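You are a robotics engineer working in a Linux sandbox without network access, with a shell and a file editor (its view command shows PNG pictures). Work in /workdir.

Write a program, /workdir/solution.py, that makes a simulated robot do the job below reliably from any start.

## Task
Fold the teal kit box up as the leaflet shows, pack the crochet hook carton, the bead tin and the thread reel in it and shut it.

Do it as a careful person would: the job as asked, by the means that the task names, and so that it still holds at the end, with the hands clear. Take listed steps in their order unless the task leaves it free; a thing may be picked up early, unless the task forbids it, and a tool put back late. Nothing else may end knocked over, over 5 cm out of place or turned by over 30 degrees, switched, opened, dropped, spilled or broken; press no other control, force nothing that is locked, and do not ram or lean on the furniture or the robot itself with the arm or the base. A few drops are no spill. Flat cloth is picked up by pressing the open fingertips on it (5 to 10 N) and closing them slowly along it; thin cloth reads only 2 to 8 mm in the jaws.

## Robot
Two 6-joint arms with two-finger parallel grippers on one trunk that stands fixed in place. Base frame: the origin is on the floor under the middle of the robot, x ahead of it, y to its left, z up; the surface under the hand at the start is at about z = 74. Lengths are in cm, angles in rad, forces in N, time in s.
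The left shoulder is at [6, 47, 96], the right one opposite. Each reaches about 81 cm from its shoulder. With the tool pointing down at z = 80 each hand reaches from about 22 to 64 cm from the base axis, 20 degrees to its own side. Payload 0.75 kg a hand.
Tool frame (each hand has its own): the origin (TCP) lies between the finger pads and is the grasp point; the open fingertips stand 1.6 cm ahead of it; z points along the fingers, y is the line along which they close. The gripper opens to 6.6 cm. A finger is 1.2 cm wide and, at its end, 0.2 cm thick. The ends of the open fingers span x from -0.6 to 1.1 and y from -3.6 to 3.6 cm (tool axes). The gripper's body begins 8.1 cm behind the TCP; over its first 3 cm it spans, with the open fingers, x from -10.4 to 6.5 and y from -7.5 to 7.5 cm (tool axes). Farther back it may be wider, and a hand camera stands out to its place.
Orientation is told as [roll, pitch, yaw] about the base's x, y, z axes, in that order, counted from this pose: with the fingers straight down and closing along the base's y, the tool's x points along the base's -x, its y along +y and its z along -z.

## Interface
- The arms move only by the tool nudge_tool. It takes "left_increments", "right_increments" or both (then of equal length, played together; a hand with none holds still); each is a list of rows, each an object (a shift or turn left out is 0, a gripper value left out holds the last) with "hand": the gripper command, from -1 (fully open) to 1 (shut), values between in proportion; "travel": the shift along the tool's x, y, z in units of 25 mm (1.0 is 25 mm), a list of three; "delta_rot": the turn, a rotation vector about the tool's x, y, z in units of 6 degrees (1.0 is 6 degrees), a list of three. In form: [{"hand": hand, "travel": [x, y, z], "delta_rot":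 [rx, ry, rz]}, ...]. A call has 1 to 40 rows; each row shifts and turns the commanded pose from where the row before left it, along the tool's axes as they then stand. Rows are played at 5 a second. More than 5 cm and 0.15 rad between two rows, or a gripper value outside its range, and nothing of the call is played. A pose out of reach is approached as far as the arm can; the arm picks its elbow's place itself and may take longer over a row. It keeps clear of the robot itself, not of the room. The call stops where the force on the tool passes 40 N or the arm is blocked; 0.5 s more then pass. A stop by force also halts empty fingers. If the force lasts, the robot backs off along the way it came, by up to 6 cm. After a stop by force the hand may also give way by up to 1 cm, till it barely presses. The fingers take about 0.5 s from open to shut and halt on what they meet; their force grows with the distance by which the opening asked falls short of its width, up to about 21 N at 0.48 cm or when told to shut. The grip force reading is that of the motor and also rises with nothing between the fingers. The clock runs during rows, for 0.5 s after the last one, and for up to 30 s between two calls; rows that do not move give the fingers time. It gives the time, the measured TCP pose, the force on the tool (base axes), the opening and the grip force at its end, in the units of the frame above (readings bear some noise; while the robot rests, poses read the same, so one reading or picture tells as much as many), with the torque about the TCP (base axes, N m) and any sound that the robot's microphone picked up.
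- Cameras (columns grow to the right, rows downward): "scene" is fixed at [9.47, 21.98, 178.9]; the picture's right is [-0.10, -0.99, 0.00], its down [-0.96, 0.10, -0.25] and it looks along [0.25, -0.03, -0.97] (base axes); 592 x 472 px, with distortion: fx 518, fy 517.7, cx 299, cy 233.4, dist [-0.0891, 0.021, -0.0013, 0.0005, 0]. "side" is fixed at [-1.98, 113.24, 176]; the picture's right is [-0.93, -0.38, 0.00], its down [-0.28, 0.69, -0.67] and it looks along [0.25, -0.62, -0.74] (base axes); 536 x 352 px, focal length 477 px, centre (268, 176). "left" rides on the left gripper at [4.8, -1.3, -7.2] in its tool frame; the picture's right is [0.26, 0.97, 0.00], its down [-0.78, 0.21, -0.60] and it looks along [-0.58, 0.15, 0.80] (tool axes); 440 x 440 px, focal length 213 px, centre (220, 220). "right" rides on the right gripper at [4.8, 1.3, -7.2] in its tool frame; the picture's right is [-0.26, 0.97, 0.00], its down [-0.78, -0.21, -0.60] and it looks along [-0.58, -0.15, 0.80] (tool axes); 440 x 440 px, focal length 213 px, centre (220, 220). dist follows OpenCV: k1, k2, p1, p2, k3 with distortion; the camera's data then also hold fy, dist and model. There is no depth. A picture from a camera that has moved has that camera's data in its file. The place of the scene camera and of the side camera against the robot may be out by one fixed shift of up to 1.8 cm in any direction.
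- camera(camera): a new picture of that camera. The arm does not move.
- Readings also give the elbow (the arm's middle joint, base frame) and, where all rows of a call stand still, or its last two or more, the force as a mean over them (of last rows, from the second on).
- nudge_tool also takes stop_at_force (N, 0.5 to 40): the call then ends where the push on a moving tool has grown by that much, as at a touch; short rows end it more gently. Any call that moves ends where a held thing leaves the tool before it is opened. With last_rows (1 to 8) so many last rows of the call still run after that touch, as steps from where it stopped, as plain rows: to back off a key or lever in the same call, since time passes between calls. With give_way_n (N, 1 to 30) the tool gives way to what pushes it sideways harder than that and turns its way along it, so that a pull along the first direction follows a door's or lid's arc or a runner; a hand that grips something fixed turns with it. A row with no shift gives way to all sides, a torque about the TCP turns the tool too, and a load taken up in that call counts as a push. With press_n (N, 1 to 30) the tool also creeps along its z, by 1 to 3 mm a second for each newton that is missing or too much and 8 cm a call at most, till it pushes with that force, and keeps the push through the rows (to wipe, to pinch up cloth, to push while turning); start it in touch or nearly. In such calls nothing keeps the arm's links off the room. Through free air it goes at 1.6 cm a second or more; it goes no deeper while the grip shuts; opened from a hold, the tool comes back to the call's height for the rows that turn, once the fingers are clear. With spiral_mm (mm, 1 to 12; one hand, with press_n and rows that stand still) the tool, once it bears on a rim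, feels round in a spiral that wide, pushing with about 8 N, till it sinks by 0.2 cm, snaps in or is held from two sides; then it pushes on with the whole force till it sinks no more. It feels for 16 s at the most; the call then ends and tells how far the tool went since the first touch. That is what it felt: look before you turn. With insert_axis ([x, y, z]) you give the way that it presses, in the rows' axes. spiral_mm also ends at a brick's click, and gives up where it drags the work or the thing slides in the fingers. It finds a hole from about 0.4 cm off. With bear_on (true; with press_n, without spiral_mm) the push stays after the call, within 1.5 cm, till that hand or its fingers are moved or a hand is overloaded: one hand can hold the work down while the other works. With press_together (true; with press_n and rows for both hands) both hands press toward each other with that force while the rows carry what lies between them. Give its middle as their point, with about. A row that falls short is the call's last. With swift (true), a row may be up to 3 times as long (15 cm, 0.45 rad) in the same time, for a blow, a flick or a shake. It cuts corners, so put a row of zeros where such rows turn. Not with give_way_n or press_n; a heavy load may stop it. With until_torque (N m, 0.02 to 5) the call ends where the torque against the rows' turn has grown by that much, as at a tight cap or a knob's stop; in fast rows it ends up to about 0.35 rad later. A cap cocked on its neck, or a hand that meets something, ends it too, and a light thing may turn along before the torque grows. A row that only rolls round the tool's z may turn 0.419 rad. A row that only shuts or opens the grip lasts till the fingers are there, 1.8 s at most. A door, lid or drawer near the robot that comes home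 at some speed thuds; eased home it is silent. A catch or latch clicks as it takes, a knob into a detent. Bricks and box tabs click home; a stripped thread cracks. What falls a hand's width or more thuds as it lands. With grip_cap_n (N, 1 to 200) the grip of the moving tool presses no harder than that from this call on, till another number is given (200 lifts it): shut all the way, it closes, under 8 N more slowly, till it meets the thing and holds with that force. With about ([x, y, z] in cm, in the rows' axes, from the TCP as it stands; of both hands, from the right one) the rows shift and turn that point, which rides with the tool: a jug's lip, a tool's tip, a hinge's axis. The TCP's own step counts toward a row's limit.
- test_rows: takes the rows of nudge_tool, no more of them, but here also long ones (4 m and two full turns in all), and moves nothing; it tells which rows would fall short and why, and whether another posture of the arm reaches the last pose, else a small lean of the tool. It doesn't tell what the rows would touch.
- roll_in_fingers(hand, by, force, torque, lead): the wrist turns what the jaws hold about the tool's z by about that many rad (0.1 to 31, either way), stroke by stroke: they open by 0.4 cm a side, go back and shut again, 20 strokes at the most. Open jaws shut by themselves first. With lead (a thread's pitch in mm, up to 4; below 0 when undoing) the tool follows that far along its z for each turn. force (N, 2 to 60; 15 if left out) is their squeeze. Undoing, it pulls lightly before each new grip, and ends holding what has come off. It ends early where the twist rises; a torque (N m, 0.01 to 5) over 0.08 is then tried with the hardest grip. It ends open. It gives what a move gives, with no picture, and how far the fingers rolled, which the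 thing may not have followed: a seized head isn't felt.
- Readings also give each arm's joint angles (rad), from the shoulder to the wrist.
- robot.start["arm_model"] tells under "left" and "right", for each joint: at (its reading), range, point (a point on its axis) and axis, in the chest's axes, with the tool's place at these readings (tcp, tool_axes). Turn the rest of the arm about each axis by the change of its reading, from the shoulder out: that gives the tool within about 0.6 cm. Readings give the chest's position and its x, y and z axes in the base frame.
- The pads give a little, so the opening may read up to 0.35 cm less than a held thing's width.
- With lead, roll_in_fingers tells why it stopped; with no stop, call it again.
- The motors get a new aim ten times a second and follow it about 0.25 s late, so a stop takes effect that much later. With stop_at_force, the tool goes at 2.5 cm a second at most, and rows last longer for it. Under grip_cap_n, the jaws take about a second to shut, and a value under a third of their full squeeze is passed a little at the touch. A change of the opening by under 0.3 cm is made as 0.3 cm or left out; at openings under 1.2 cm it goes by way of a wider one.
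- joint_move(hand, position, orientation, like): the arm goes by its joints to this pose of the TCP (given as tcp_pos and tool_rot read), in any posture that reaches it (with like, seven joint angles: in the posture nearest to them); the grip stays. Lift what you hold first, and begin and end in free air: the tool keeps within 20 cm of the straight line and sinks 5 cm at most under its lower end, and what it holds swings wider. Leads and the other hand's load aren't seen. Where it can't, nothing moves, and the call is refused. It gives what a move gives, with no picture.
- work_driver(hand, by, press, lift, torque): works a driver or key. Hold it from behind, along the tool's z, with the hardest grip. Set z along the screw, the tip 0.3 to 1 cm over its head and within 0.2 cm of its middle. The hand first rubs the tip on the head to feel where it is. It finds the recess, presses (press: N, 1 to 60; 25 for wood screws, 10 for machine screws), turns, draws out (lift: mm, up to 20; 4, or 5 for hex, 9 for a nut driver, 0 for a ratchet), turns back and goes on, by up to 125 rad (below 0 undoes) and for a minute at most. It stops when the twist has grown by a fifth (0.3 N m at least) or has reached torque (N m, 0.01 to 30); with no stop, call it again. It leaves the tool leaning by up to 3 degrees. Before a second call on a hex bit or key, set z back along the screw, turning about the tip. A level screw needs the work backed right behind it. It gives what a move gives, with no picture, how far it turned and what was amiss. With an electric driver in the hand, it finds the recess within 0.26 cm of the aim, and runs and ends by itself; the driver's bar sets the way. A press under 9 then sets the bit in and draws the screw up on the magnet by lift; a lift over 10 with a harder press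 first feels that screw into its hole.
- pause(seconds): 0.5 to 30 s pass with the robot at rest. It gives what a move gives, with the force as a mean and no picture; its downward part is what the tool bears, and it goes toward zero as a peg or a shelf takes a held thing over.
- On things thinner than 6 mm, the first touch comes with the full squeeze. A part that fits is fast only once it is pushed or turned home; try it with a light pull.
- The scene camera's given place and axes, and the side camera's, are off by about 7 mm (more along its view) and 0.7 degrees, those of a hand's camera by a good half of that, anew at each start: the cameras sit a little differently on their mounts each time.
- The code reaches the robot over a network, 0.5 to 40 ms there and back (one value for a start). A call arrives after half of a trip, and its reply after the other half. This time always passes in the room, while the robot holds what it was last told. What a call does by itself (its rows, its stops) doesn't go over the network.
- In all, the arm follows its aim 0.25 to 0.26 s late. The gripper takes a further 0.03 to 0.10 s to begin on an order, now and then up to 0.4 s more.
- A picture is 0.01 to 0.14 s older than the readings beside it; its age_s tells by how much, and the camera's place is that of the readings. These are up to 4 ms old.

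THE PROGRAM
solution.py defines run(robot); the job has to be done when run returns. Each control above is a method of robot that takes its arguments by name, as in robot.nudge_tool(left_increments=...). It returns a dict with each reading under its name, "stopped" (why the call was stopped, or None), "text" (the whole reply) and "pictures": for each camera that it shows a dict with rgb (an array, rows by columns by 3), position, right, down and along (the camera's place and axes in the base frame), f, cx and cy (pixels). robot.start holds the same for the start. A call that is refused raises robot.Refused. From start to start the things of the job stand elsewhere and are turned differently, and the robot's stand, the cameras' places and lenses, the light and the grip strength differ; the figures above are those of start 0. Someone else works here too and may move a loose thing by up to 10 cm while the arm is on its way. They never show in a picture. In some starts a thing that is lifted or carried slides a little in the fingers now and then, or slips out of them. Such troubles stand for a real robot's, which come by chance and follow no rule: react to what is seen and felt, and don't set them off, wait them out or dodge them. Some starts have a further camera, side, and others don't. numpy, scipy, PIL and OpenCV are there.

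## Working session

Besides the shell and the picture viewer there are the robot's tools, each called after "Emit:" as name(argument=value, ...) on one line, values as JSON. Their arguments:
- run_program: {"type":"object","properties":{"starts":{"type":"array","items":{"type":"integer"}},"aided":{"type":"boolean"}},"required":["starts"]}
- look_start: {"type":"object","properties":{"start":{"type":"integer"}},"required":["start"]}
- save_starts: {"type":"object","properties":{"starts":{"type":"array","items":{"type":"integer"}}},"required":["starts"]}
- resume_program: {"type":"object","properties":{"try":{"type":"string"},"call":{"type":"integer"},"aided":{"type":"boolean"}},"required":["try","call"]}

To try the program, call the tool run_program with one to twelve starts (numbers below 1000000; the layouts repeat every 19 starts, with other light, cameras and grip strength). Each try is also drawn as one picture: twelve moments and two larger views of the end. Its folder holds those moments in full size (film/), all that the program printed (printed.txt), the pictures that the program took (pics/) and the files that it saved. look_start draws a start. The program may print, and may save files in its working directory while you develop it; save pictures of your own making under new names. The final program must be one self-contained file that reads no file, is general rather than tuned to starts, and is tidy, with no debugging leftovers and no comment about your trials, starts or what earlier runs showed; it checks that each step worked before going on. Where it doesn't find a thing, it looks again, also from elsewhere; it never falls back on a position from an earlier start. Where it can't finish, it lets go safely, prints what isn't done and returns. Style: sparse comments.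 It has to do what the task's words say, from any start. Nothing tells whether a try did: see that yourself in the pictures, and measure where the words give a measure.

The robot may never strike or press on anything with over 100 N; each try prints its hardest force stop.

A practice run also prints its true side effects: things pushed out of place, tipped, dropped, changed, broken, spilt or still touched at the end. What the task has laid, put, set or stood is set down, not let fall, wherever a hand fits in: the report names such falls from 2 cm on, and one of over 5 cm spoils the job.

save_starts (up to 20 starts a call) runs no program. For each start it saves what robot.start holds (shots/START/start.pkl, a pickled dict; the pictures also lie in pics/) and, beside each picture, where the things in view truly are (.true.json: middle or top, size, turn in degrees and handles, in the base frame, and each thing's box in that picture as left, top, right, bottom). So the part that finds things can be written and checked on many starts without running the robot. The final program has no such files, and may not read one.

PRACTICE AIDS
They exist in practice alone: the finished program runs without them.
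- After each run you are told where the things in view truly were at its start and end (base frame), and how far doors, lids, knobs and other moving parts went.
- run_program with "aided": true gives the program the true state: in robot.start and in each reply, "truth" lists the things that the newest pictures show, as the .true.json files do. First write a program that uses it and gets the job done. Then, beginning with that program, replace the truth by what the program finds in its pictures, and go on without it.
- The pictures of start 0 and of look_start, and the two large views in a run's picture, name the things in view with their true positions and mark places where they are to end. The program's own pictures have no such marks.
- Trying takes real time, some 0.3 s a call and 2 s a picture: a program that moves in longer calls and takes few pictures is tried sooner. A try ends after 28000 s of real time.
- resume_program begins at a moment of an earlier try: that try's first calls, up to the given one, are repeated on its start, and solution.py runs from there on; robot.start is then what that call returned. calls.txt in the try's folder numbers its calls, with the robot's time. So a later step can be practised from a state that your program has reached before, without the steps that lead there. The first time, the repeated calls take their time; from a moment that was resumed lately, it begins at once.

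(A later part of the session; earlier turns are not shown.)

```bash
cd /workdir && cat src/g_fold.py
```

```text
# ---------------------------------------------------------------- folding

# A point of the crease, the way the flap lies from it, its length, and how far inside a finger may stand.
Flap = namedtuple('Flap', 'u v outward length depth')
FLAPS = {'near side': Flap(-8.6, 1, (-1, 0), 5.4, 4.3), 'far side': Flap(8.6, 2, (1, 0), 5.4, 4.3),
         'near wing': Flap(-8.25, 23.5, (-1, 0), 4.75, 3.8), 'far wing': Flap(8.25, 23.5, (1, 0), 4.75, 3.8),
         'inner': Flap(-2, -14.1, (0, -1), 5.5, 4.3), 'flap': Flap(0, 30.1, (0, 1), 4.65, 3.8)}


def on_front(wall, bend, along):
    """A place on the inner wall, seen from the front crease, for given angles of the front and the inner wall."""
    return (vec(0, .075) + 5.41 * polar(wall) + .49 * polar(wall + bend / 2) + along * polar(wall + bend)
            + .075 * polar(wall + bend - 90))


def on_lid(wall, lid, along, off=0.0, flap=0.0, down=0.0):
    """A place (v, h) on the lid or, down from its end, on its flap."""
    return (vec(8.45, .075) + 5.4 * polar(wall) + along * polar(wall + lid) + off * polar(wall + lid - 90)
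            + down * polar(wall + lid + flap))


class Folder(Bench):
    """Creases the card. It springs back by about 40 %, so every fold is overbent and then measured."""

    def angle(self, name):
        return self.box[name] + (self.box['top'] if name == 'inner' else 0)

    def crease(self, name):
        flap = FLAPS[name]

        def reach(crease):
            return margin('left', [crease.inner((-d, 0), roll, span) for d, span in ((.5, OPEN), (4.5, 1))
                                   for roll in (-3, 20, 30, 38, 45)])

        creases = [Crease('left', self.box.point(flap.u, flap.v), self.box.direction(*flap.outward), pitch)
                   for pitch in (0, 10, 15, 20, 25, 30, 35)]
        return next((crease for crease in creases if reach(crease) > 0), max(creases, key=reach))

    def land(self, crease, depth, roll, over, force):
        """Stands the inner fingertip on the card, depth inside the crease. Returns where it is aimed."""
        hands, place = self.hands, vec(-depth, CARD)
        hands.travel('left', crease.inner(place + (0, over + 1.5), roll, OPEN), crease.inner(place + (0, over), roll, OPEN))
        touch = place + (0, .2 * (roll < 0))
        hands.move('left', crease.inner(touch + (0, .5), roll, OPEN), crease.inner(touch, roll, OPEN),
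                   crease.inner(touch, roll, OPEN, force), step=1)
        return place

    def skim(self, crease, place, roll, force):
        """Rolls the hand till the outer fingertip, which stood on the table, only just clears it."""
        hands = self.hands
        table = max(crease.tip(hands, 1)[1], crease.tip(hands, -1)[1] - .25)
        roll += max(0, -2 - crease.roll(hands))
        for n in range(10):
            clearance = crease.tip(hands, 1)[1] - table
            if n and .008 < clearance < .05:
                break
            roll += .4 if clearance <= .008 else -max(.25, 6 * clearance)
            hands.move('left', crease.inner(place, roll, OPEN, force))
        return roll

    def squeeze(self, crease, place, roll, force, least, cap):
        hands = self.hands
        while hands.gap('left') > least + .3:
            gap = max(least, hands.gap('left') - 1.5)
            spans = np.linspace(hands.gap('left'), gap, 5)[1:]
            hands.move('left', *[crease.inner(place, roll, span, force) for span in spans], cap=cap)
            if hands.gap('left') > gap + .3:
                break

    def let_spring(self, crease, place, roll, force):
        gap = self.hands.gap('left')
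        way = [crease.inner(place, roll + (2 - roll) * k * k, min(OPEN, gap + (OPEN - gap) * 1.3 * k), force * (1 - k))
               for k in np.linspace(0, 1, 10)[1:]]
        self.hands.move('left', *way, crease.inner(place + (0, 7), 2, OPEN), step=3, turn=7.4, cap=200)

    def lever_up(self, name):
        """Takes the flap between a fingertip inside the crease and one at its edge, and rolls the hand inward."""
        hands, flap, crease, rest = self.hands, FLAPS[name], self.crease(name), max(0, self.angle(name))
        flat = rest < 10
        force, pinch = (vec(0, -24), 10) if flat else (vec(0, -17), 7)
        depth = min(OPEN - flap.length * cos(rest) - (.55 if rest < 30 else .7), flap.depth)
        roll = -3 if flat else .5
        place = self.land(crease, depth, roll, flap.length * sin(rest) + 1.2, force)
        if flat:
            roll = self.skim(crease, place, roll, force)
        if rest < 20:
            span, force = flap.length * cos(rest) + depth, force - (1, 0)
            hands.move('left', *[crease.inner(place, roll, s, force, s - span + .8) for s in ((OPEN + span) / 2, span)], cap=pinch)
        else:
            self.squeeze(crease, place, roll, force, depth + .4, 8)
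        gap = hands.gap('left')
        edge_on = gap > depth + 1.2
        rolls = roll + vec(1.5, 3.5, 6, 9, 12, 16, 20, 25, 30, 35, 40, 45) if flat else np.linspace(roll, 45, 10)[1:]
        way = [crease.inner(place, r, gap if edge_on else depth * cos(r) + .4, force * (1 - r / 150), edge_on) for r in rolls]
        hands.move('left', *way, turn=7, cap=pinch if edge_on else 12)
        if not flat:
            self.squeeze(crease, place, rolls[-1], .7 * force, .3, 7 if edge_on else 14)
        self.let_spring(crease, place, rolls[-1], .7 * force)

    def overbend(self, name, gap):
        """Presses a standing flap nearly flat onto the inner finger and holds it there."""
        flap, crease, force = FLAPS[name], self.crease(name), vec(0, -16)
        depth = min(flap.depth, OPEN - flap.length * cos(self.angle(name)) - .95)
        place = self.land(crease, depth, 1, 6.2, force)
        way = [crease.inner(place, roll, depth * cos(roll) + .4, force) for roll in np.linspace(1, 42, 10)]
        way += [crease.inner(place, 42, span, .8 * force) for span in [*np.linspace(way[-1].gap, gap, 5)] + [gap] * 22]
        self.hands.move('left', *way, turn=7)
        self.let_spring(crease, place, 42, .5 * force)

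    def fold_flap(self, name, least, place, gap=1.6):
        """Works a flap up till it rests at the least angle or more. Each stroke drags the box, so it is put back."""
        box, flap = self.box, FLAPS[name]
        self.watch()
        self.check(('left', 'right'), .6 * flap.u, flap.v)
        for _ in range(16):
            if self.angle(name) >= least:
                return
            if max(box['near side'], box['far side']) > 60:
                self.slide_box(place, 2.6)
            rest = self.angle(name)
            if flap.depth + flap.length * cos(rest) < OPEN - .45:
                self.overbend(name, gap)
                gap = max(gap - .25, .6)
                box.expect(name, box[name] + 6, 12)
            else:
                self.lever_up(name)
                box.expect(name, box[name] + 15, 25)
            box.guess({ear: (box[ear] - 10, 12) for ear in FOLDS if PANELS[ear].parent == name and rest > 36})
            self.check(('left', 'right'), .6 * flap.u, flap.v, name)
        raise Setback(f'the {name} does not stay up')

    def hold_down(self, u, v, lean, spin=0, bearing=0):
        point = self.box.point(u, v, CARD)
        touch = tip_at(point, leaning('left', point, lean, spin, bearing), 0, x=0)
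        self.hands.travel('left', shifted(touch, 1.2 * UP))
        self.hands.move('left', touch, touch._replace(force=-18 * UP), step=.7)

    def twist_ear(self, end):
        """Pinches a front ear from above and turns it in, as far as the wrist allows."""
        box, hands, side, name = self.box, self.hands, END[end] + ' side', END[end] + ' front ear'
        outward, ahead, hinge = box.direction(end, 0), box.direction(0, -1), box.point(8.6 * end, -8.3, .08)

        def pose(wall, fold, flip, lean, gap=None):
            upward, inward = outward * cos(wall) + UP * sin(wall), UP * cos(wall) - outward * sin(wall)
            along = ahead * cos(fold) + inward * sin(fold)
            point = hinge + 3.5 * upward + 3.8 * along
            slant = np.tan(np.radians(lean)) * (along @ unit((SHOULDER['right'] - point) * FLAT))
            return tip_at(point, frame(-upward - slant * along, flip * cross(upward, along)), gap)

        def turn(last, *grip):
            # lifted at first, so that the ear's lower edge passes over the front wall's
            return [shifted(pose(85, fold, *grip), np.interp(fold, (30, 90), (.6, 0)) * UP) for fold in np.linspace(box[name], last, 14)]

        def ease(plan):
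            way = turn(*plan)
            joints = [inverse('right', p, R) for p, R, *_ in way]
            if margin('right', way) < -1.2 or np.abs(np.diff([q[5] for q in joints])).max() > 2:
                return -99
            return plan[0] / 30 + min(0, margin('right', way)) - .01 * plan[2] - .01 * max(abs(q[5]) for q in joints)

        plans = [(last, flip, lean) for last in (162, 90) if last > box[name] + 60 for flip in (1, -1) for lean in (0, 10, 20, 30)]
        last, *grip = plan = max(plans, key=ease)
        if ease(plan) < -50:
            raise Setback(f'the {name} is out of reach')
        astride, way, rest = pose(box[side], box[name], *grip, 4), turn(last, *grip), .58 * last - 6
        hands.travel('right', shifted(astride, 3.5 * UP))
        hands.move('right', astride)
        hands.move('right', astride._replace(gap=0))
        if hands.move('right', way[0], *way, *way[-1:] * 6, turn=7.4, tries=1):
            hands.move('right', *[pose(86, fold, *grip) for fold in np.linspace(last, rest + 7, 5)], pose(86, rest, *grip, 2.5), turn=7.4)
        free = hands.aim['right']._replace(gap=3)
        hands.move('right', free, free, shifted(free, 5 * UP), shifted(free, 9 * UP)._replace(gap=OPEN), step=3)

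    def fold_front_ears(self):
        box, hands = self.box, self.hands
        self.slide_box(PACKING_PLACE)
        for end in (-1, 1):
            name = END[end] + ' front ear'
            for _ in range(5):
                if box[name] > 76:
                    break
                if 'left' not in hands.pressing:
                    self.watch()
                    self.hold_down(0, 21, 20)
                    box.loosen(name, 6)
                    self.check(('right',), 0, -8, name)
                self.twist_ear(end)
                box.loosen(END[end] + ' side', 5)
                box.expect(name, 65, 35)
                self.check(('right',), 4 * end, -8, name)
            else:
                raise Setback(f'the {name} does not stay in')
        self.watch()
        if 'left' in hands.pressing:
            self.let_up('left')

    def crease_front(self):
        """Raises the front wall by the inner wall so that it keeps a bend and a finger fits under it."""
        box, hands, first, rest = self.box, self.hands, self.box['front'], self.angle('inner') + 4
        crease = Crease('right', box.point(0, -8.45), box.direction(0, -1))

        def at(wall, bend, gap=None):
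            return crease.middle(on_front(wall, bend, 3.8), np.clip(wall + bend - 90, -44, 15), gap)

        astride, low, high = at(first, rest, 3), max(rest, 44 - first), max(rest - 20, 32)
        hands.travel('right', shifted(astride, -3.5 * astride.R[:, 2]))
        hands.move('right', astride, step=1)
        hands.move('right', at(first, low, 0), cap=14)
        way = [at(*stage) for stage in np.linspace((first, low), (80, high), 9)]
        hands.move('right', *way, *way[-1:] * 6, at(62, high), at(44, high))
        free = at(44, high, 4)
        hands.move('right', free, free, shifted(free, -4.5 * free.R[:, 2]), cap=200)
        self.watch()
        box.guess({'front': (32, 14), 'inner': (high - box['top'], 12)})
        self.check(('right',), 0, -12, 'front')

    def roll_front_over(self, crease):
        """One finger raises the front wall while the other bends the inner wall over the ears and down."""
        box, hands, rest = self.box, self.hands, self.angle('inner')

        def astride(wall, bend, along, low):
            place = on_front(wall, bend, along) + (.15, .2)
            drop = min(place[1] - low, .76 * OPEN)
            across = max(.1 + low * cos(wall) / sin(wall) - place[0], .84 * drop)
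            return crease.inner(place, -np.degrees(np.arctan2(drop, across)), np.hypot(across, drop))

        risen = max(rest - 5, min(rest + 30, 100))
        way = [astride(*stage) for stage in np.linspace((box['front'], rest, 2.6, 2.3), (76, risen, 3.55, 3.5), 6)]
        way += [astride(wall, bend, 3.55, low) for wall, bend, low in ((78, 78, 3.8), (79, 95, 3.8), (81, 110, 3.8), (83, 125, 3.7),
                                                                       (86, 138, 3.2), (88, 150, 2.7)) if bend > risen]
        hands.travel('right', shifted(way[0], box.direction(0, -4, 2)), shifted(way[0], box.direction(0, -1.5, 1)))
        hands.move('right', *way, crease.outer((.15, 2), 0, 1.9), step=.7)
        hands.move('right', *[crease.outer((.1, 2), 0, span) for span in (1.4, .9, .6, .6)])
        hands.move('right', *[hands.aim['right']._replace(gap=0)] * 3, cap=12)

    def press_home(self):
        """Presses on top of the pinched wall and eases the pinch till the tabs click into their slots."""
        box, hands = self.box, self.hands
        fingers = unit(box.direction(.66, -.27, -1))
        top = tip_at(box.point(-6.1, -8.3, 5.85), frame(fingers, cross(fingers, cross(UP, fingers))), 0)
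        touch, before = hands.aim['left']._replace(force=np.zeros(3)), hands.pose('right')
        up, near = shifted(touch, box.direction(-5, 2, 7)), shifted(top, box.direction(-2, 3, 3))
        hands.move('left', touch, up, *swing('left', up, near), *[shifted(top, 2 * UP)] * 2, turn=7.4)
        hands.trim('left')
        after = hands.pose('right')
        top = top._replace(p=after.p + after.R @ before.R.T @ (top.p - before.p))
        hands.move('left', shifted(top, UP), top, step=.5)
        for force, pinch in ((14, 5), (19, 5), (23, 3), (5, 12), (19, 6), (23, 4)):
            hands.move('left', top._replace(force=-force * UP), tries=1)
            if 'click' not in hands.heard:
                hands.move('right', *[hands.aim['right']._replace(gap=0)] * 5, cap=pinch, tries=1)
            if 'click' in hands.heard:
                break
        hands.move('left', top, shifted(top, 1.5 * UP), shifted(top, box.direction(-4, 7, 4)))

    def fold_front(self):
        box, hands = self.box, self.hands
        self.slide_box(PACKING_PLACE, 1.5)
        self.watch()
        self.hold_down(-2, 6, 30, 180, -38)
        box.loosen('inner', 3)
        self.check(('right',), 0, -12)
        if box['front'] < 26:
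            self.crease_front()
        if box['front'] < 26:
            raise Setback('the front wall does not stay up')
        crease, hands.heard = Crease('right', box.point(4.5, -8.45), box.direction(0, -1)), ''
        self.roll_front_over(crease)
        if .4 < hands.gap('right') < .9:
            self.press_home()
        free = crease.outer((.4, crease.tip(hands, 1)[1]), 0, OPEN)
        hands.move('right', free, free, free, crease.outer((1, 9), 0, OPEN), step=1, cap=200)
        if 'left' in hands.pressing:
            self.let_up('left')
        hands.stow('left')
        self.watch()
        walls = [END[end] + part for end in END for part in (' side', ' front ear')]
        locked = {'front': (90, 1), 'top': (93, 1), 'inner': (87, 1), **{name: (90, 1) for name in walls}}
        sprung = {'front': (55, 25), 'top': (35, 15), 'inner': (75, 25), **{name: (88, 5) for name in walls}}
        self.check(('right',), 0, -5, 'front', guesses=[locked if 'click' in hands.heard else sprung])
        if box['front'] < 82 or self.angle('inner') < 160:
            raise Setback('the inner wall has not locked')
        box.guess(locked)

    def from_outside(self):
        return frame(self.box.direction(0, sin(58), -cos(58)), self.box.direction(-1, 0))

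    def bear_on_front(self):
        """Leans on the top of the front wall with the flanks of the right fingers."""
        box, R = self.box, self.from_outside()
        touch = Way(box.point(0, -8.2, 5.55) - R @ vec(1.35, 0, .2), R, 4)
        self.hands.travel('right', shifted(touch, box.direction(0, -.7, 2)))
        self.hands.move('right', shifted(touch, box.direction(0, -.7)), touch._replace(force=box.direction(0, 5, -14)), step=.5)

    def leave_front(self):
        touch = self.hands.aim['right']._replace(force=np.zeros(3))
        self.hands.move('right', touch, shifted(touch, .8 * UP), shifted(touch, self.box.direction(0, -4.5, 1.5)))

    def sweep_ear(self, end):
        """Pushes a back ear round with the shut fingers."""
        box, hands = self.box, self.hands
        R = leaning('left', box.point(6 * end, 8), 12)

        def at(fold, h=3.2):
            return tip_at(box.point(end * (8.6 - 4 * sin(fold)), 8.22 + 4 * cos(fold), h), R, 0)

        first = box[END[end] + ' back ear'] - 28
        hands.travel('left', at(first, 7))
        hands.move('left', *map(at, np.linspace(first, 147, 12)), *[at(147)] * 10, *map(at, np.linspace(147, 65, 5)), at(65, 8))

    def fold_back_ears(self):
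        box = self.box
        self.hands.stow('left')
        self.bear_on_front()
        box.jostle()
        for end in END:
            box.loosen(END[end] + ' back ear', 6)
        self.inspect('left', 0, 9)
        for end in (1, -1):
            name = END[end] + ' back ear'
            for _ in range(4):
                if box[name] > 80:
                    break
                self.sweep_ear(end)
                box.jostle()
                box.expect(name, 65, 35)
                self.inspect('left', 4 * end, 9, folds=[name])
            else:
                raise Setback(f'the {name} does not stay in')
        self.leave_front()

    def crease_back(self):
        """Raises the lid by its flap so that the back wall keeps a bend."""
        box, hands = self.box, self.hands
        self.slide_box(PACKING_PLACE, 2)
        hands.stow('left')
        self.bear_on_front()
        box.jostle()
        self.inspect('left', 0, 22)
        crease, first = Crease('left', box.point(0, 0), box.direction(0, 1), 20), box['back']

        def at(wall, gap=None):
            return crease.middle(on_lid(wall, box['lid'], 16.25, 0, box['flap'], 2.6), min(.8 * wall, 42), gap)

        hands.travel('left', shifted(at(first, 3.5), 4 * UP))
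        hands.move('left', at(first))
        hands.move('left', at(first, 0), cap=14)
        hands.move('left', *map(at, np.linspace(first, 65, 8)), *[at(65)] * 6, *map(at, np.linspace(65, 20, 4)))
        hands.move('left', at(20, 4), at(20, 4), shifted(at(20, 4), 6 * UP), cap=200)
        self.leave_front()
        box.jostle()
        box.guess({'back': (14, 8), 'lid': (4, 6), 'flap': (box['flap'], 5)})
        self.watch()
        self.inspect('left', 0, 20, 'right', folds=['back'])
        if box['back'] + .75 * box['lid'] < 10:
            raise Setback('the back wall does not stay up')

    def bring_lid_over(self):
        """Carries the lid over from behind. Returns whether its wings have entered the box."""
        box, hands = self.box, self.hands
        crease = Crease('left', box.point(0, 0), box.direction(0, 1))

        def behind(wall, lid, along, lean=55):
            return crease.middle(on_lid(wall, lid, along, .2), -lean, 0)

        if box['lid'] < 25:
            hands.travel('left', behind(5, 0, 21, 42))
            hands.move('left', behind(5, 0, 17, 42), behind(10, 0, 15.3, 44), behind(25, 0, 15.3, 48), behind(40, 8, 15),
                       behind(52, 18, 14.5), behind(65, 28, 13), behind(75, 32, 11.5), behind(84, 36, 10.5),
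                       behind(90, 43, 9.6), *[behind(90, 50, 9.3)] * 2, step=1.2)
        else:
            # a lid that is bent already must not be pushed before the wall stands
            way = [behind(wall, 0, -.7) for wall in np.linspace(box['back'], 90, 6)]
            hands.travel('left', shifted(way[0], box.direction(0, 9, 2)))
            hands.move('left', shifted(way[0], box.direction(0, 2)), *way, step=1)
            hands.move('left', *[crease.outer((8.6, 4.2), -roll, span) for roll, span in ((55, 3), (55, OPEN), (47, OPEN), (39, OPEN))], step=.5)
            hands.move('left', *[crease.inner(on_lid(90, 60, 6, .2), -39, span) for span in (5, 3, 1, 0)], behind(90, 58, 7))
        if np.linalg.norm(hands.pose('left').p - hands.aim['left'].p) > 1.1:
            return False
        return hands.move('left', self.on_top(56), self.on_top(58), step=.7, tries=1)

    def on_top(self, lid):
        """The shut left fingers on the lid, over the middle of the box."""
        crease = Crease('left', self.box.point(0, 0), self.box.direction(0, 1))
        return crease.middle((1, 5.55 + 7.45 * cos(lid) / sin(lid)), -55, 0)

    def tuck_flap(self):
        """Lowers the lid while the right fingertips steer its flap in behind the front wall."""
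        box, hands = self.box, self.hands

        def beside(lid, out, below):
            v, h = on_lid(90, lid, 16.25 + out, -below)
            return tip_at(box.point(0, v - .15, h), self.from_outside(), 4, x=-.3)

        hands.move('right', beside(65, 6, 5), beside(65, 5, 3.2))
        hands.move('left', self.on_top(65), step=.5)
        box.jostle(.7, 2)
        if not self.look('right', guesses=[{'back': (90, 2), 'lid': (65, 5), 'flap': (78, 6)}]) or box['back'] < 80:
            return
        hands.move('right', beside(65, 2, 3.2), beside(65, -1.5, 2.9), step=.7)
        stages = ((69, -1.5, 2.8), (72, -1.35, 2.7), (75, -1.1, 2.45), (78, -.8, 2.05), (80, -.5, 1.7))
        hands.go({'left': [self.on_top(stage[0]) for stage in stages], 'right': [beside(*stage) for stage in stages]})
        hands.move('right', beside(80, 2.8, 1), beside(70, 7, 1.2))
        hands.move('left', self.on_top(85), self.on_top(89), step=.5)

    def shut(self):
        box, hands = self.box, self.hands
        hands.stow('left')
        if box['back'] < 80:
            self.bear_on_front()
            box.jostle()
            self.inspect('left', 0, 15)
            entered = self.bring_lid_over()
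            self.leave_front()
        else:
            hands.travel('right', tip_at(box.point(0, -14, 8), self.from_outside(), 4))
            hands.travel('left', self.on_top(min(box['lid'], 63) - 10))
            entered = hands.move('left', self.on_top(60), step=.5)
        if entered:
            self.tuck_flap()
        hands.move('left', *[shifted(hands.aim['left'], box.direction(0, v, h)) for v, h in ((0, 1.5), (4, 10), (12, 12))])
        hands.stow('left')
        self.watch()
        self.check(('right',), 0, -4, guesses=[{'back': (88, 2), 'lid': (80, 16), 'flap': (85, 5)},
                                              {'back': (45, 15), 'lid': (30, 15), 'flap': (80, 5)}])
        if box['back'] + box['lid'] < 173:
            raise Setback('the lid does not stay shut')
```

```bash
cd /workdir && cat src/e_hands.py src/f_bench.py
```

```text
# ---------------------------------------------------------------- moving the arms

def tool_axes(angles):
    return Rotation.from_euler('xyz', angles).as_matrix() @ np.diag([-1.0, 1, -1])


def pieces(start, end, step, turn):
    return int(np.ceil(max(1e-3, np.linalg.norm(end.p - start.p) / step, np.linalg.norm(end.force - start.force) / 4,
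                           np.degrees(np.linalg.norm(turn_of(start.R.T @ end.R))) / turn) - 1e-6))


def blend(start, end, share):
    return Way(start.p + (end.p - start.p) * share, start.R @ turned(turn_of(start.R.T @ end.R) * share),
               start.gap if end.gap is None else end.gap, start.force + (end.force - start.force) * share)


def in_steps(starts, ways, step, turn):
    """Cuts the hands' ways into equally many short steps."""
    paths = {hand: [starts[hand]] for hand in ways}
    for k in range(max(map(len, ways.values()))):
        legs = {hand: (paths[hand][-1], way[min(k, len(way) - 1)]) for hand, way in ways.items()}
        n = max(pieces(*leg, step, turn) for leg in legs.values())
        for hand, leg in legs.items():
            paths[hand] += [blend(*leg, (i + 1) / n) for i in range(n)]
    return {hand: path[1:] for hand, path in paths.items()}


def row(start, end):
    values = {'travel': (start.R.T @ (end.p - start.p) / 2.5).tolist(),
              'delta_rot': (np.degrees(turn_of(start.R.T @ end.R)) / 6).tolist()}
    return values if end.gap is None else {**values, 'hand': float(np.clip(1 - 2 * end.gap / OPEN, -1, 1))}


def raised(hand, way, height):
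    """The waypoint lifted to a height over the table and drawn in to where the arm reaches."""
    p = vec(*way.p[:2], max(way.p[2], TABLE + height))
    while np.linalg.norm(p - TOOL * way.R[:, 2] - SHOULDER[hand]) > 58:
        p = p + .5 * unit((SHOULDER[hand] - p + TOOL * way.R[:, 2]) * FLAT)
    return Way(p, way.R, way.gap)


def swing(hand, start, end):
    """A straight way on which the wrist turns joint by joint, so never through a limit."""
    first, last = inverse(hand, start.p, start.R), inverse(hand, end.p, end.R)
    if first is None or last is None:
        raise Setback(f'a place is beyond the {hand} arm')
    n = int(np.abs(last - first).max() / .3) + 1
    return [Way(start.p + (end.p - start.p) * k / n, forward(hand, first + (last - first) * k / n)[1], end.gap)
            for k in range(1, n + 1)]


def arm_balls(pose, elbow, hand):
    """Balls that cover an arm, as (centre, radius)."""
    gripper = [(.3, y, z, r) for y, z, r in ((-3.6, .3, 1.8), (0, 0, 2), (3.6, .3, 1.8), (-4, -3.5, 2.9), (0, -4, 3), (4, -3.5, 2.9),
                                           (-5.8, -8, 3.3), (0, -8.5, 5), (5.8, -8, 3.3), (0, -13, 5.2), (0, -17, 5.2))]
    balls = [(pose.p + pose.R @ ball[:3], ball[3]) for ball in gripper + [(-7.5, 0, -11.5, 4.5), (5, 0, -8, 3.2)]]
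    links = np.vstack([np.linspace(pose.p - TOOL * pose.R[:, 2], elbow, 8), np.linspace(elbow, SHOULDER[hand], 6)])
    return balls + list(zip(links, np.linspace(5, 8, len(links))))


class Hands:
    """Moves the hands through true poses, allowing for the joints' offsets, friction and give."""

    def __init__(self, robot, tracker):
        self.robot, self.tracker, self.reading = robot, tracker, robot.start
        self.command, self.aim, self.load, self.lag = {}, {}, {}, {}
        self.pressing, self.clear, self.heard = {}, {}, ''
        for hand in SHOULDER:
            self.resync(hand)

    def read(self, hand):
        return Way(vec(*self.reading[hand + '_tcp_pos']), tool_axes(self.reading[hand + '_tool_rot']))

    def joints(self, hand):
        return inverse(hand, *self.read(hand)[:2])

    def pose(self, hand):
        return Way(*forward(hand, self.joints(hand) + self.tracker.offsets(hand)))

    def tip(self, hand, y=0.0, x=.25):
        pose = self.pose(hand)
        return pose.p + pose.R @ vec(x, y, 1.6)

    def gap(self, hand):
        return self.reading[hand + '_finger_gap']

    def resync(self, hand):
        self.command[hand], self.aim[hand] = self.read(hand), self.pose(hand)
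        self.load[hand], self.lag[hand] = self.joints(hand), np.zeros(6)

    def trim(self, hand):
        """Corrects the record of the command, which every stop upsets, by where the free hand has come to rest."""
        pose, aim, command = self.pose(hand), self.aim[hand], self.command[hand]
        self.command[hand] = Way(command.p + pose.p - aim.p, pose.R @ aim.R.T @ command.R)

    def commanded(self, hand, way):
        """The pose to command next so that the hand arrives at a waypoint."""
        q = inverse(hand, way.p, way.R)
        if q is None or q[1] > 1.23 or not .1 < q[4] < 2.2 or abs(q[5]) > 3.05:
            raise Setback(f'a place is beyond the {hand} arm')
        q = q - self.tracker.offsets(hand)
        load = q + wind_up(hand, q, way.force)
        self.lag[hand] = np.clip(self.lag[hand] - 8 * wrap(load - self.load[hand]), *friction_band(q))
        self.load[hand] = load
        return Way(*forward(hand, load - self.lag[hand]), way.gap)

    def play(self, paths, options):
        """Plays the steps. Returns the number of the step at which the robot stopped, or None."""
        rows, owners, commands = {hand: [] for hand in paths}, [], dict(self.command)
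        for k in range(len(next(iter(paths.values())))):
            aims = {hand: [self.commanded(hand, path[k])] for hand, path in paths.items()}
            for hand, steps in in_steps(commands, aims, 4.9, 8.3).items():
                rows[hand] += [row(a, b) for a, b in zip([commands[hand]] + steps, steps)]
                commands[hand] = steps[-1]._replace(gap=None)
            owners += [k] * len(steps)
        for first in range(0, len(owners), 40):
            calls = {hand + '_increments': its[first:first + 40] for hand, its in rows.items()}
            self.reading = self.robot.nudge_tool(**calls, **options)
            text = self.reading['text']
            self.heard += ' '.join(re.findall(r'heard: (.*)', text))
            stop = re.search(r'stopped in row (\d+)', text) or re.search(r'out of reach.*?row (\d+)', text)
            if stop or self.reading['stopped']:
                for hand in SHOULDER if self.reading['stopped'] else paths:
                    self.resync(hand)
                return owners[min(first + int(stop[1] if stop else 1), len(owners)) - 1]
        self.command = commands
        self.aim.update({hand: path[-1]._replace(gap=None) for hand, path in paths.items()})
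        return None

    def go(self, ways, step=2.0, turn=4.6, cap=None, tries=3):
        """Moves each hand along its way, and takes the way up again after a stop. Returns whether it got to the end."""
        options = {} if cap is None else {'grip_cap_n': cap}
        for hand, way in ways.items():
            self.pressing.pop(hand, None)
            if way[-1].force.any():
                self.pressing[hand] = way[-1]
        for _ in range(tries):
            slack = {hand: [way] for hand, way in self.pressing.items() if not self.aim[hand].force.any()}
            paths = in_steps(self.aim, {**slack, **ways}, step, turn)
            stop = self.play(paths, options)
            if stop is None:
                return True
            ways, options = {hand: paths[hand][stop:] for hand in ways}, {}
        return False

    def move(self, hand, *way, **options):
        return self.go({hand: way}, **options)

    def approach(self, hand, *way, cap=None, tries=2):
        """Moves quickly through free air."""
        if not self.move(hand, *way, way[-1], step=4, turn=7.4, cap=cap, tries=tries):
            raise Setback(f'the {hand} arm was held up')
        self.trim(hand)

    def travel(self, hand, *way, height=8):
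        """Goes to a way's start over the top of everything on the table, and then along it."""
        height = max(height, self.tracker.height() + 4.5)
        start, end = raised(hand, self.aim[hand], height), raised(hand, way[0], height)
        self.approach(hand, start, *swing(hand, start, end), *way, cap=200)

    def park(self, hand, pose):
        if pieces(self.aim[hand], pose, 2.5, 8) > 1 or self.gap(hand) < OPEN - .5:
            self.travel(hand, pose, height=14)

    def stow(self, hand):
        p = SHOULDER[hand] * (0, .95, 0) + vec(29, 0, 98)
        self.park(hand, Way(p, leaning(hand, p, 0), OPEN))

    def picture(self, camera):
        data = self.robot.camera(camera=camera)['pictures'][camera]
        picture = Picture(camera, data, self.joints(camera) if camera in SHOULDER else None)
        for hand in SHOULDER:
            if hand != camera:
                picture.hide(arm_balls(self.pose(hand), vec(*self.reading[hand + '_elbow']), hand))
            elif self.gap(hand) > OPEN - .5:
                picture.known *= self.clear.get(hand, 1)
        return picture


class Crease:
    """A fold line as one hand works on it. Places are (out, h): across the line and up from the table."""

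    def __init__(self, hand, origin, outward, pitch=0, sign=None):
        self.hand, self.origin, self.outward, self.pitch = hand, origin, outward, pitch
        along = cross(UP, outward)
        self.along = along * np.sign(along @ (SHOULDER[hand] - origin))
        self.sign = sign or np.sign(cross(UP, origin - SHOULDER[hand]) @ outward)
        self.corner = .25 if not pitch else .8 if self.axes(0)[2, 0] < 0 else -.3

    def axes(self, roll):
        """Tool axes with the jaws across the line and the hand rolled inward."""
        body = cos(self.pitch) * (UP * cos(roll) - self.outward * sin(roll)) + sin(self.pitch) * self.along
        return frame(-body, self.sign * (self.outward * cos(roll) + UP * sin(roll)))

    def middle(self, place, roll, gap=None, force=(0, 0), y=0.0):
        return tip_at(self.origin + self.outward * place[0] + UP * place[1], self.axes(roll), gap,
                      self.outward * force[0] + UP * force[1], self.sign * y, self.corner)

    def inner(self, place, roll, span, force=(0, 0), squeeze=0.0):
        return self.middle(place, roll, span - squeeze, force, -span / 2)

    def outer(self, place, roll, span):
        return self.middle(place, roll, span, y=span / 2)

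    def tip(self, hands, side):
        """Where the inner (-1) or the outer (1) fingertip is."""
        offset = hands.tip(self.hand, side * self.sign * hands.gap(self.hand) / 2, self.corner) - self.origin
        return vec(offset @ self.outward, offset[2])

    def roll(self, hands):
        return np.degrees(np.arcsin(self.sign * hands.pose(self.hand).R[2, 1]))
# ---------------------------------------------------------------- finding and moving things on the bench

FOLDING_PLACE, PACKING_PLACE = vec(39.5, 19), vec(38.5, -1.5)
WORKING_ROOM = [PACKING_PLACE + np.array([(u0, v0), (u1, v0), (u1, 20), (u0, 20)])
                for u0, u1, v0 in ((-9, 9, -20), (-11, 12, -9), (1.5, 7.5, -32))]
END = {-1: 'near', 1: 'far'}


def glide(box, goal):
    """The box's centre and turn along a slide that ends square at the goal."""
    start = vec(box['x'], box['y'])
    return [(vec(*start + (goal - start) * k, TABLE), about(UP, box['yaw'] * (1 - k))) for k in np.linspace(0, 1, 7)]


def footprints(box, poses):
    """For each panel, its corners over the table in all of the box's poses."""
    return [np.vstack([points @ R.T + centre for centre, R in poses])[:, :2] for points in box.corners()]


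def survey_poses(hand, box, count=7):
    """Poses that show the blank from many sides, the most upright one first."""
    random, poses = np.random.RandomState(1), []
    for _ in range(6000):
        tip = vec(*random.uniform((30, box['y'] - 24, TABLE + 9), (46, box['y'] + 22, TABLE + 16)))
        pose = tip_at(tip, leaning(hand, tip, *random.uniform((0, -170, -110), (50, 170, 110))), OPEN)
        sight = unit(box.point(0, 0) - pose.p - pose.R @ vec(4.8, 0, -7.2))
        in_view = sight @ pose.R @ vec(-.5, 0, .87) > .87 and sight[2] < -.5
        if in_view and 28 < (pose.p - 9 * pose.R[:, 2])[0] < 45 and margin(hand, [pose]) > .8:
            poses.append(pose)
            if len(poses) == 80:
                break
    if len(poses) < count:
        raise Failure(f'the {hand} hand cannot get a view of the blank')
    joints = np.array([inverse(hand, pose.p, pose.R) for pose in poses]) * (2, 2, 2, 1, 1.5, .5)
    chosen = [int(np.argmin([pose.R[2, 2] + .1 * abs(q[5]) for pose, q in zip(poses, joints)]))]
    while len(chosen) < count:
        chosen.append(int(np.linalg.norm(joints[:, None] - joints[chosen], axis=2).min(1).argmax()))
    return [poses[k] for k in chosen]


def viewpoints(hand, spot, distance):
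    for lean, spin, bearing in ((5, 0, 0), (20, 70, -40), (20, -70, 40), (25, 0, 0), (35, 60, 20), (35, -60, -20), (45, 0, 0)):
        R = leaning(hand, spot, lean, spin, bearing)
        pose = tip_at(spot - distance * R[:, 2], R, OPEN)
        if margin(hand, [pose]) > 0 and pose.p[0] > 25:
            yield pose


class Bench:
    """Keeps track of the box and the things, and moves them about."""

    def __init__(self, robot):
        self.box = Tracker()
        self.hands = Hands(robot, self.box)
        self.things = {}
        for hand in SHOULDER:
            data, pose = robot.start['pictures'][hand], self.hands.read(hand)
            axes = np.array([data['right'], data['down'], data['along']])
            self.box.mounts[hand] = pose.R.T @ (data['position'] - pose.p), axes @ pose.R

    def stow_both(self):
        for hand in SHOULDER:
            self.hands.stow(hand)

    def calibrate(self):
        """Finds the flat blank and learns from many views of it how each arm and camera errs."""
        box, hands = self.box, self.hands
        self.stow_both()
        box.restart(FOLDING_PLACE)
        scene = hands.picture('scene')
        box.search(scene, range(-80, 81, 4))
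        if not box.observe(scene):
            raise Setback('the flat blank cannot be seen')
        for hand in SHOULDER:
            pictures = []
            for pose in survey_poses(hand, box):
                hands.travel(hand, pose, height=14)
                pictures.append(hands.picture(hand))
            hands.stow(hand)
            box.fit_fingertips(hand, pictures)
            fingers = np.uint8(np.median([picture.known for picture in pictures], 0) < .5)
            hands.clear[hand] = np.float32(1 - fingers)
            for picture in pictures:
                picture.known *= hands.clear[hand]
            if sum(box.observe(picture) for picture in pictures) < len(pictures) - 1:
                raise Setback('the views of the blank do not agree')
        for camera in ('scene', *SHOULDER):
            box.settle(camera)

    def watch(self, y=None):
        """Posts the right hand in front of the box, clear of the left, for its camera to look on."""
        point = vec(38, (self.box['y'] if y is None else y) - 35, TABLE + 16)
        poses = [tip_at(point, about(UP, 90) @ frame(vec(sin(lean), 0, -cos(lean)), vec(0, 1, 0)), OPEN) for lean in (50, 40, 30)]
        self.hands.park('right', next((pose for pose in poses if margin('right', [pose]) > 0), poses[-1]))

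    def look(self, *hands, guesses=()):
        """Measures the box with the scene camera and these hands' cameras, from where they are.

        Each guess gives angles and spreads for some folds; the first one that fits holds.
        """
        box, pictures = self.box, [self.hands.picture(camera) for camera in ('scene', *hands)]
        for picture in pictures:
            picture.hide([(vec(*xy, TABLE + 1), KINDS[name].width / 2 + .5)
                          for name, spot in self.things.items() for xy in spine(name, spot)])
        for doubtful in (False, True):
            for guess in guesses or [{}]:
                box.guess(guess)
                if doubtful:
                    box.doubt()
                if box.observe(*pictures):
                    return True
        return False

    def inspect(self, hand, u, v, *others, folds=(), guesses=()):
        """Measures the box from over (u, v) till the folds are known; looks for it afresh if it has moved."""
        box = self.box
        for _ in range(2):
            for pose in list(viewpoints(hand, box.point(u, v, 2), max(18, box.height() + 3)))[:3]:
                self.hands.travel(hand, pose)
                if self.look(hand, *others, guesses=guesses) and all(box.spread(name) < 4.5 for name in folds):
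                    return
            self.stow_both()
            box.search(self.hands.picture('scene'), range(-40, 41, 4))
            self.look(guesses=guesses)
        raise Setback('the box does not look as it should')

    def check(self, hands, u, v, *folds, guesses=()):
        """Measures the box after it was handled, and moves the first of the hands for that only if need be."""
        self.box.jostle()
        seen = self.look(*hands, guesses=guesses)
        if not seen or any(self.box.spread(name) > 4 for name in folds):
            self.inspect(hands[0], u, v, *hands[1:], folds=folds, guesses=() if seen else guesses)

    def let_up(self, hand, by=8):
        touch = self.hands.aim[hand]._replace(force=np.zeros(3))
        self.hands.move(hand, touch, shifted(touch, by * UP))

    def drag_blank(self, goal):
        """Draws the flat blank to a place under both fingertips."""
        box, hands = self.box, self.hands
        point = box.point(-1, 4, CARD)
        touch = tip_at(point, leaning('left', point, 12), OPEN)
        pressing = touch._replace(force=-14 * UP)
        hands.travel('left', shifted(touch, 1.2 * UP))
        hands.move('left', touch, pressing, shifted(pressing, vec(*goal, TABLE) - box.point(0, 0)), step=1)
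        self.let_up('left')
        box.guess({'x': (goal[0], 3), 'y': (goal[1], 3), 'yaw': (box['yaw'], 6)})
        self.check(('left', 'right'), 0, 0)

    def slide_box(self, goal, within=.8):
        """Takes the box by a standing side, slides it to a place and squares it."""
        box, hands = self.box, self.hands
        end = -1 if box['near side'] > 60 else 1
        for _ in range(4):
            if np.linalg.norm((box['x'], box['y']) - goal) < within and abs(box['yaw']) < 3 * within:
                return
            self.watch(min(box['y'], goal[1]))

            def way(pitch):
                return [Crease('left', centre + R @ vec(8.6 * end, 4, 0), R @ vec(end, 0, 0), pitch, sign).middle((0, 3.5), 0)
                        for centre, R in glide(box, goal)]

            sign = Crease('left', box.point(8.6 * end, 4), box.direction(end, 0)).sign
            path = way(next((pitch for pitch in (0, 10, 20) if margin('left', way(pitch)) > 0), 30))
            pinch = shifted(path[0], box.direction(4.4 * end * cos(box[END[end] + ' side']), 0, -.2))
            hands.travel('left', shifted(pinch, 3.7 * UP)._replace(gap=4))
            hands.move('left', pinch)
            hands.move('left', pinch._replace(gap=0))
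            hands.move('left', *path, step=1.5, turn=3.5)
            free = path[-1]._replace(gap=OPEN)
            hands.move('left', free, free, free, shifted(free, 6 * UP))
            box.guess({'x': (goal[0], 1.5), 'y': (goal[1], 1.5), 'yaw': (0, 5)})
            box.loosen(END[end] + ' side', 3)
            self.check(('left', 'right'), 0, 3)
        raise Setback('the box does not slide to its place')

    def note_things(self, picture, names=KINDS, misfit=.3):
        """Takes down where a picture shows the things. Returns the names of those it shows."""
        shown = set()
        for name in names:
            before = self.things[name].xy if name in self.things else PACKING_PLACE
            seen = [(m + np.linalg.norm(spot.xy - before) / 150, spot)
                    for m, spot in sightings(name, picture, self.box.eye(picture)) if m < misfit]
            if seen:
                self.things[name] = min(seen, key=lambda sighting: sighting[0])[1]
                shown.add(name)
        return shown

    def find_things(self, names=KINDS):
        """Looks over the table, from more places if need be, till all the things named are seen."""
        self.stow_both()
        missing = set(names) - self.note_things(self.hands.picture('scene'), names, .35)
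        for hand, x, y in (('right', 42, -12), ('right', 50, -24), ('right', 34, -26), ('right', 38, 2), ('left', 46, 8)):
            for pose in list(viewpoints(hand, vec(x, y, TABLE), 24))[:bool(missing)]:
                self.hands.stow('left' if hand == 'right' else 'right')
                self.hands.travel(hand, pose, height=16)
                missing -= self.note_things(self.hands.picture(hand), missing)
        if missing:
            raise Setback(f'the {" and the ".join(missing)} cannot be seen')

    def look_closely(self, hand, name):
        for attempt in range(2):
            for pose in list(viewpoints(hand, vec(*self.things[name].xy, TABLE + 1), 12))[:3]:
                before = self.things[name].xy
                self.hands.travel(hand, pose)
                if self.note_things(self.hands.picture(hand), [name], .2):
                    if np.linalg.norm(self.things[name].xy - before) < 4:
                        return
                    break
            else:
                self.find_things([name])
        raise Setback(f'the {name} cannot be seen from close by')

    def others(self, name):
        return [(other, spot) for other, spot in self.things.items() if other != name]

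    def grip(self, hand, name, there):
        return grips(hand, name, self.things[name], there, Relief(self.box, self.others(name)))

    def carry(self, hand, name, there, in_box=False):
        """Takes a thing where it is seen to be and sets it down at a spot."""
        hands, width = self.hands, KINDS[name].width
        hands.stow('left' if hand == 'right' else 'right')
        self.look_closely(hand, name)
        here = self.things[name]
        score, taking, setting = self.grip(hand, name, there)
        if score < -5:
            raise Setback(f'the {hand} hand cannot take the {name}')
        over = 7.2 if self.box['near side'] > 20 and (in_box or here.xy[1] > self.box['y'] - 15) else 3.5
        grasp = tip_at(vec(*here.xy, TABLE + .55), taking, min(OPEN, width + 2))
        hands.travel(hand, shifted(grasp, 3 * UP))
        hands.move(hand, grasp, step=1)
        hands.move(hand, grasp._replace(gap=0), cap=12)
        grasp = grasp._replace(gap=None)
        put = tip_at(vec(*there.xy, hands.tip(hand)[2] + CARD * in_box - .1), setting)
        lifted, above = shifted(grasp, over * UP), shifted(put, over * UP)
        held = abs(hands.gap(hand) - width + .1) < .45
        held = held and hands.move(hand, lifted, *swing(hand, lifted, above), *[shifted(put, 2.5 * UP)] * 2, turn=7, tries=1)
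        if held and hands.gap(hand) > width - .7:
            hands.trim(hand)
            hands.move(hand, put, step=.8)
            self.things[name] = there
        else:
            held = False
        end = hands.aim[hand]._replace(gap=min(OPEN, max(hands.gap(hand), width) + 1))
        hands.move(hand, end, cap=200)
        hands.move(hand, shifted(end, max(0, TABLE + 9 - end.p[2]) * UP), step=1.5)
        if not held:
            raise Setback(f'the {name} did not stay in the grip')

    def free_spot(self, name, areas, others, cost):
        """The cheapest spot on the table that is clear of the areas and of the other things, or None."""
        plan, radius = Plan(), KINDS[name].width / 2
        distances, options = plan.distances(areas), []
        for xy in Plan((33, -28), (59, 0), 1).xy.reshape(-1, 2):
            for heading in (0, 90) if name == 'carton' else (0,):
                points = spine(name, Spot(xy, heading))
                if (points > (32.5, -28.5)).all() and (points[:, 0] < np.where(points[:, 1] < -14, 58.5, 52)).all():
                    space = min(distances[tuple(plan.cells(points).T)].min() - 1,
                                *[room(points, *other) - 3 for other in others], 9) - radius
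                    options.append((cost(xy) - 30 * min(space - .5, 0), space, Spot(xy, heading)))
        _, space, spot = min(options, key=lambda option: option[0])
        return spot if space > -.5 else None

    def spot_at_hand(self, name, areas, others):
        here = self.things[name].xy
        return self.free_spot(name, areas, others, lambda xy: np.linalg.norm(xy - here) + 5 * max(self.reach('right', xy) - 57, 0))

    def clear_way(self, goal):
        """Sets aside what lies where the box is to slide, where the hands are to work, or too far for the right hand."""
        box, plan = self.box, Plan()
        poses = glide(box, goal)
        areas = footprints(box, poses) + WORKING_ROOM
        if box['near side'] < 10:
            areas += footprints(box, [(centre, poses[0][1]) for centre, _ in poses])
        distances, wanted = plan.distances(areas), {}

        def claims(name):
            return [(other, spot) for other, spot in wanted.items() if other != name and spot]

        def in_way(name, farthest):
            points = spine(name, self.things[name])
            space = min([distances[tuple(plan.cells(points).T)].min() - .3] + [room(points, *claim) - 3 for claim in claims(name)])
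            return space < KINDS[name].width / 2 or self.reach('right', self.things[name].xy) > farthest

        self.find_things()
        for name in ('carton', 'tin', 'reel') * 4:
            others = self.others(name) + claims(name)
            if self.reach('right', self.things[name].xy) > 66.5:
                spot = self.free_spot(name, footprints(box, poses[:1]), others,
                                      lambda xy: max(self.reach(hand, xy) for hand in SHOULDER))
                if spot:
                    self.carry('left', name, spot)
            spot = in_way(name, 61) and self.spot_at_hand(name, areas, others)
            if spot:
                self.carry('right', name, spot)
                wanted.pop(name, None)
            elif not wanted and in_way(name, 66.5):
                wanted[name] = self.spot_at_hand(name, areas, [])
        if any(in_way(name, 66.5) for name in KINDS):
            raise Setback('there is no room to set the things aside')

    @staticmethod
    def reach(hand, xy):
        return np.linalg.norm(xy - SHOULDER[hand][:2])
```

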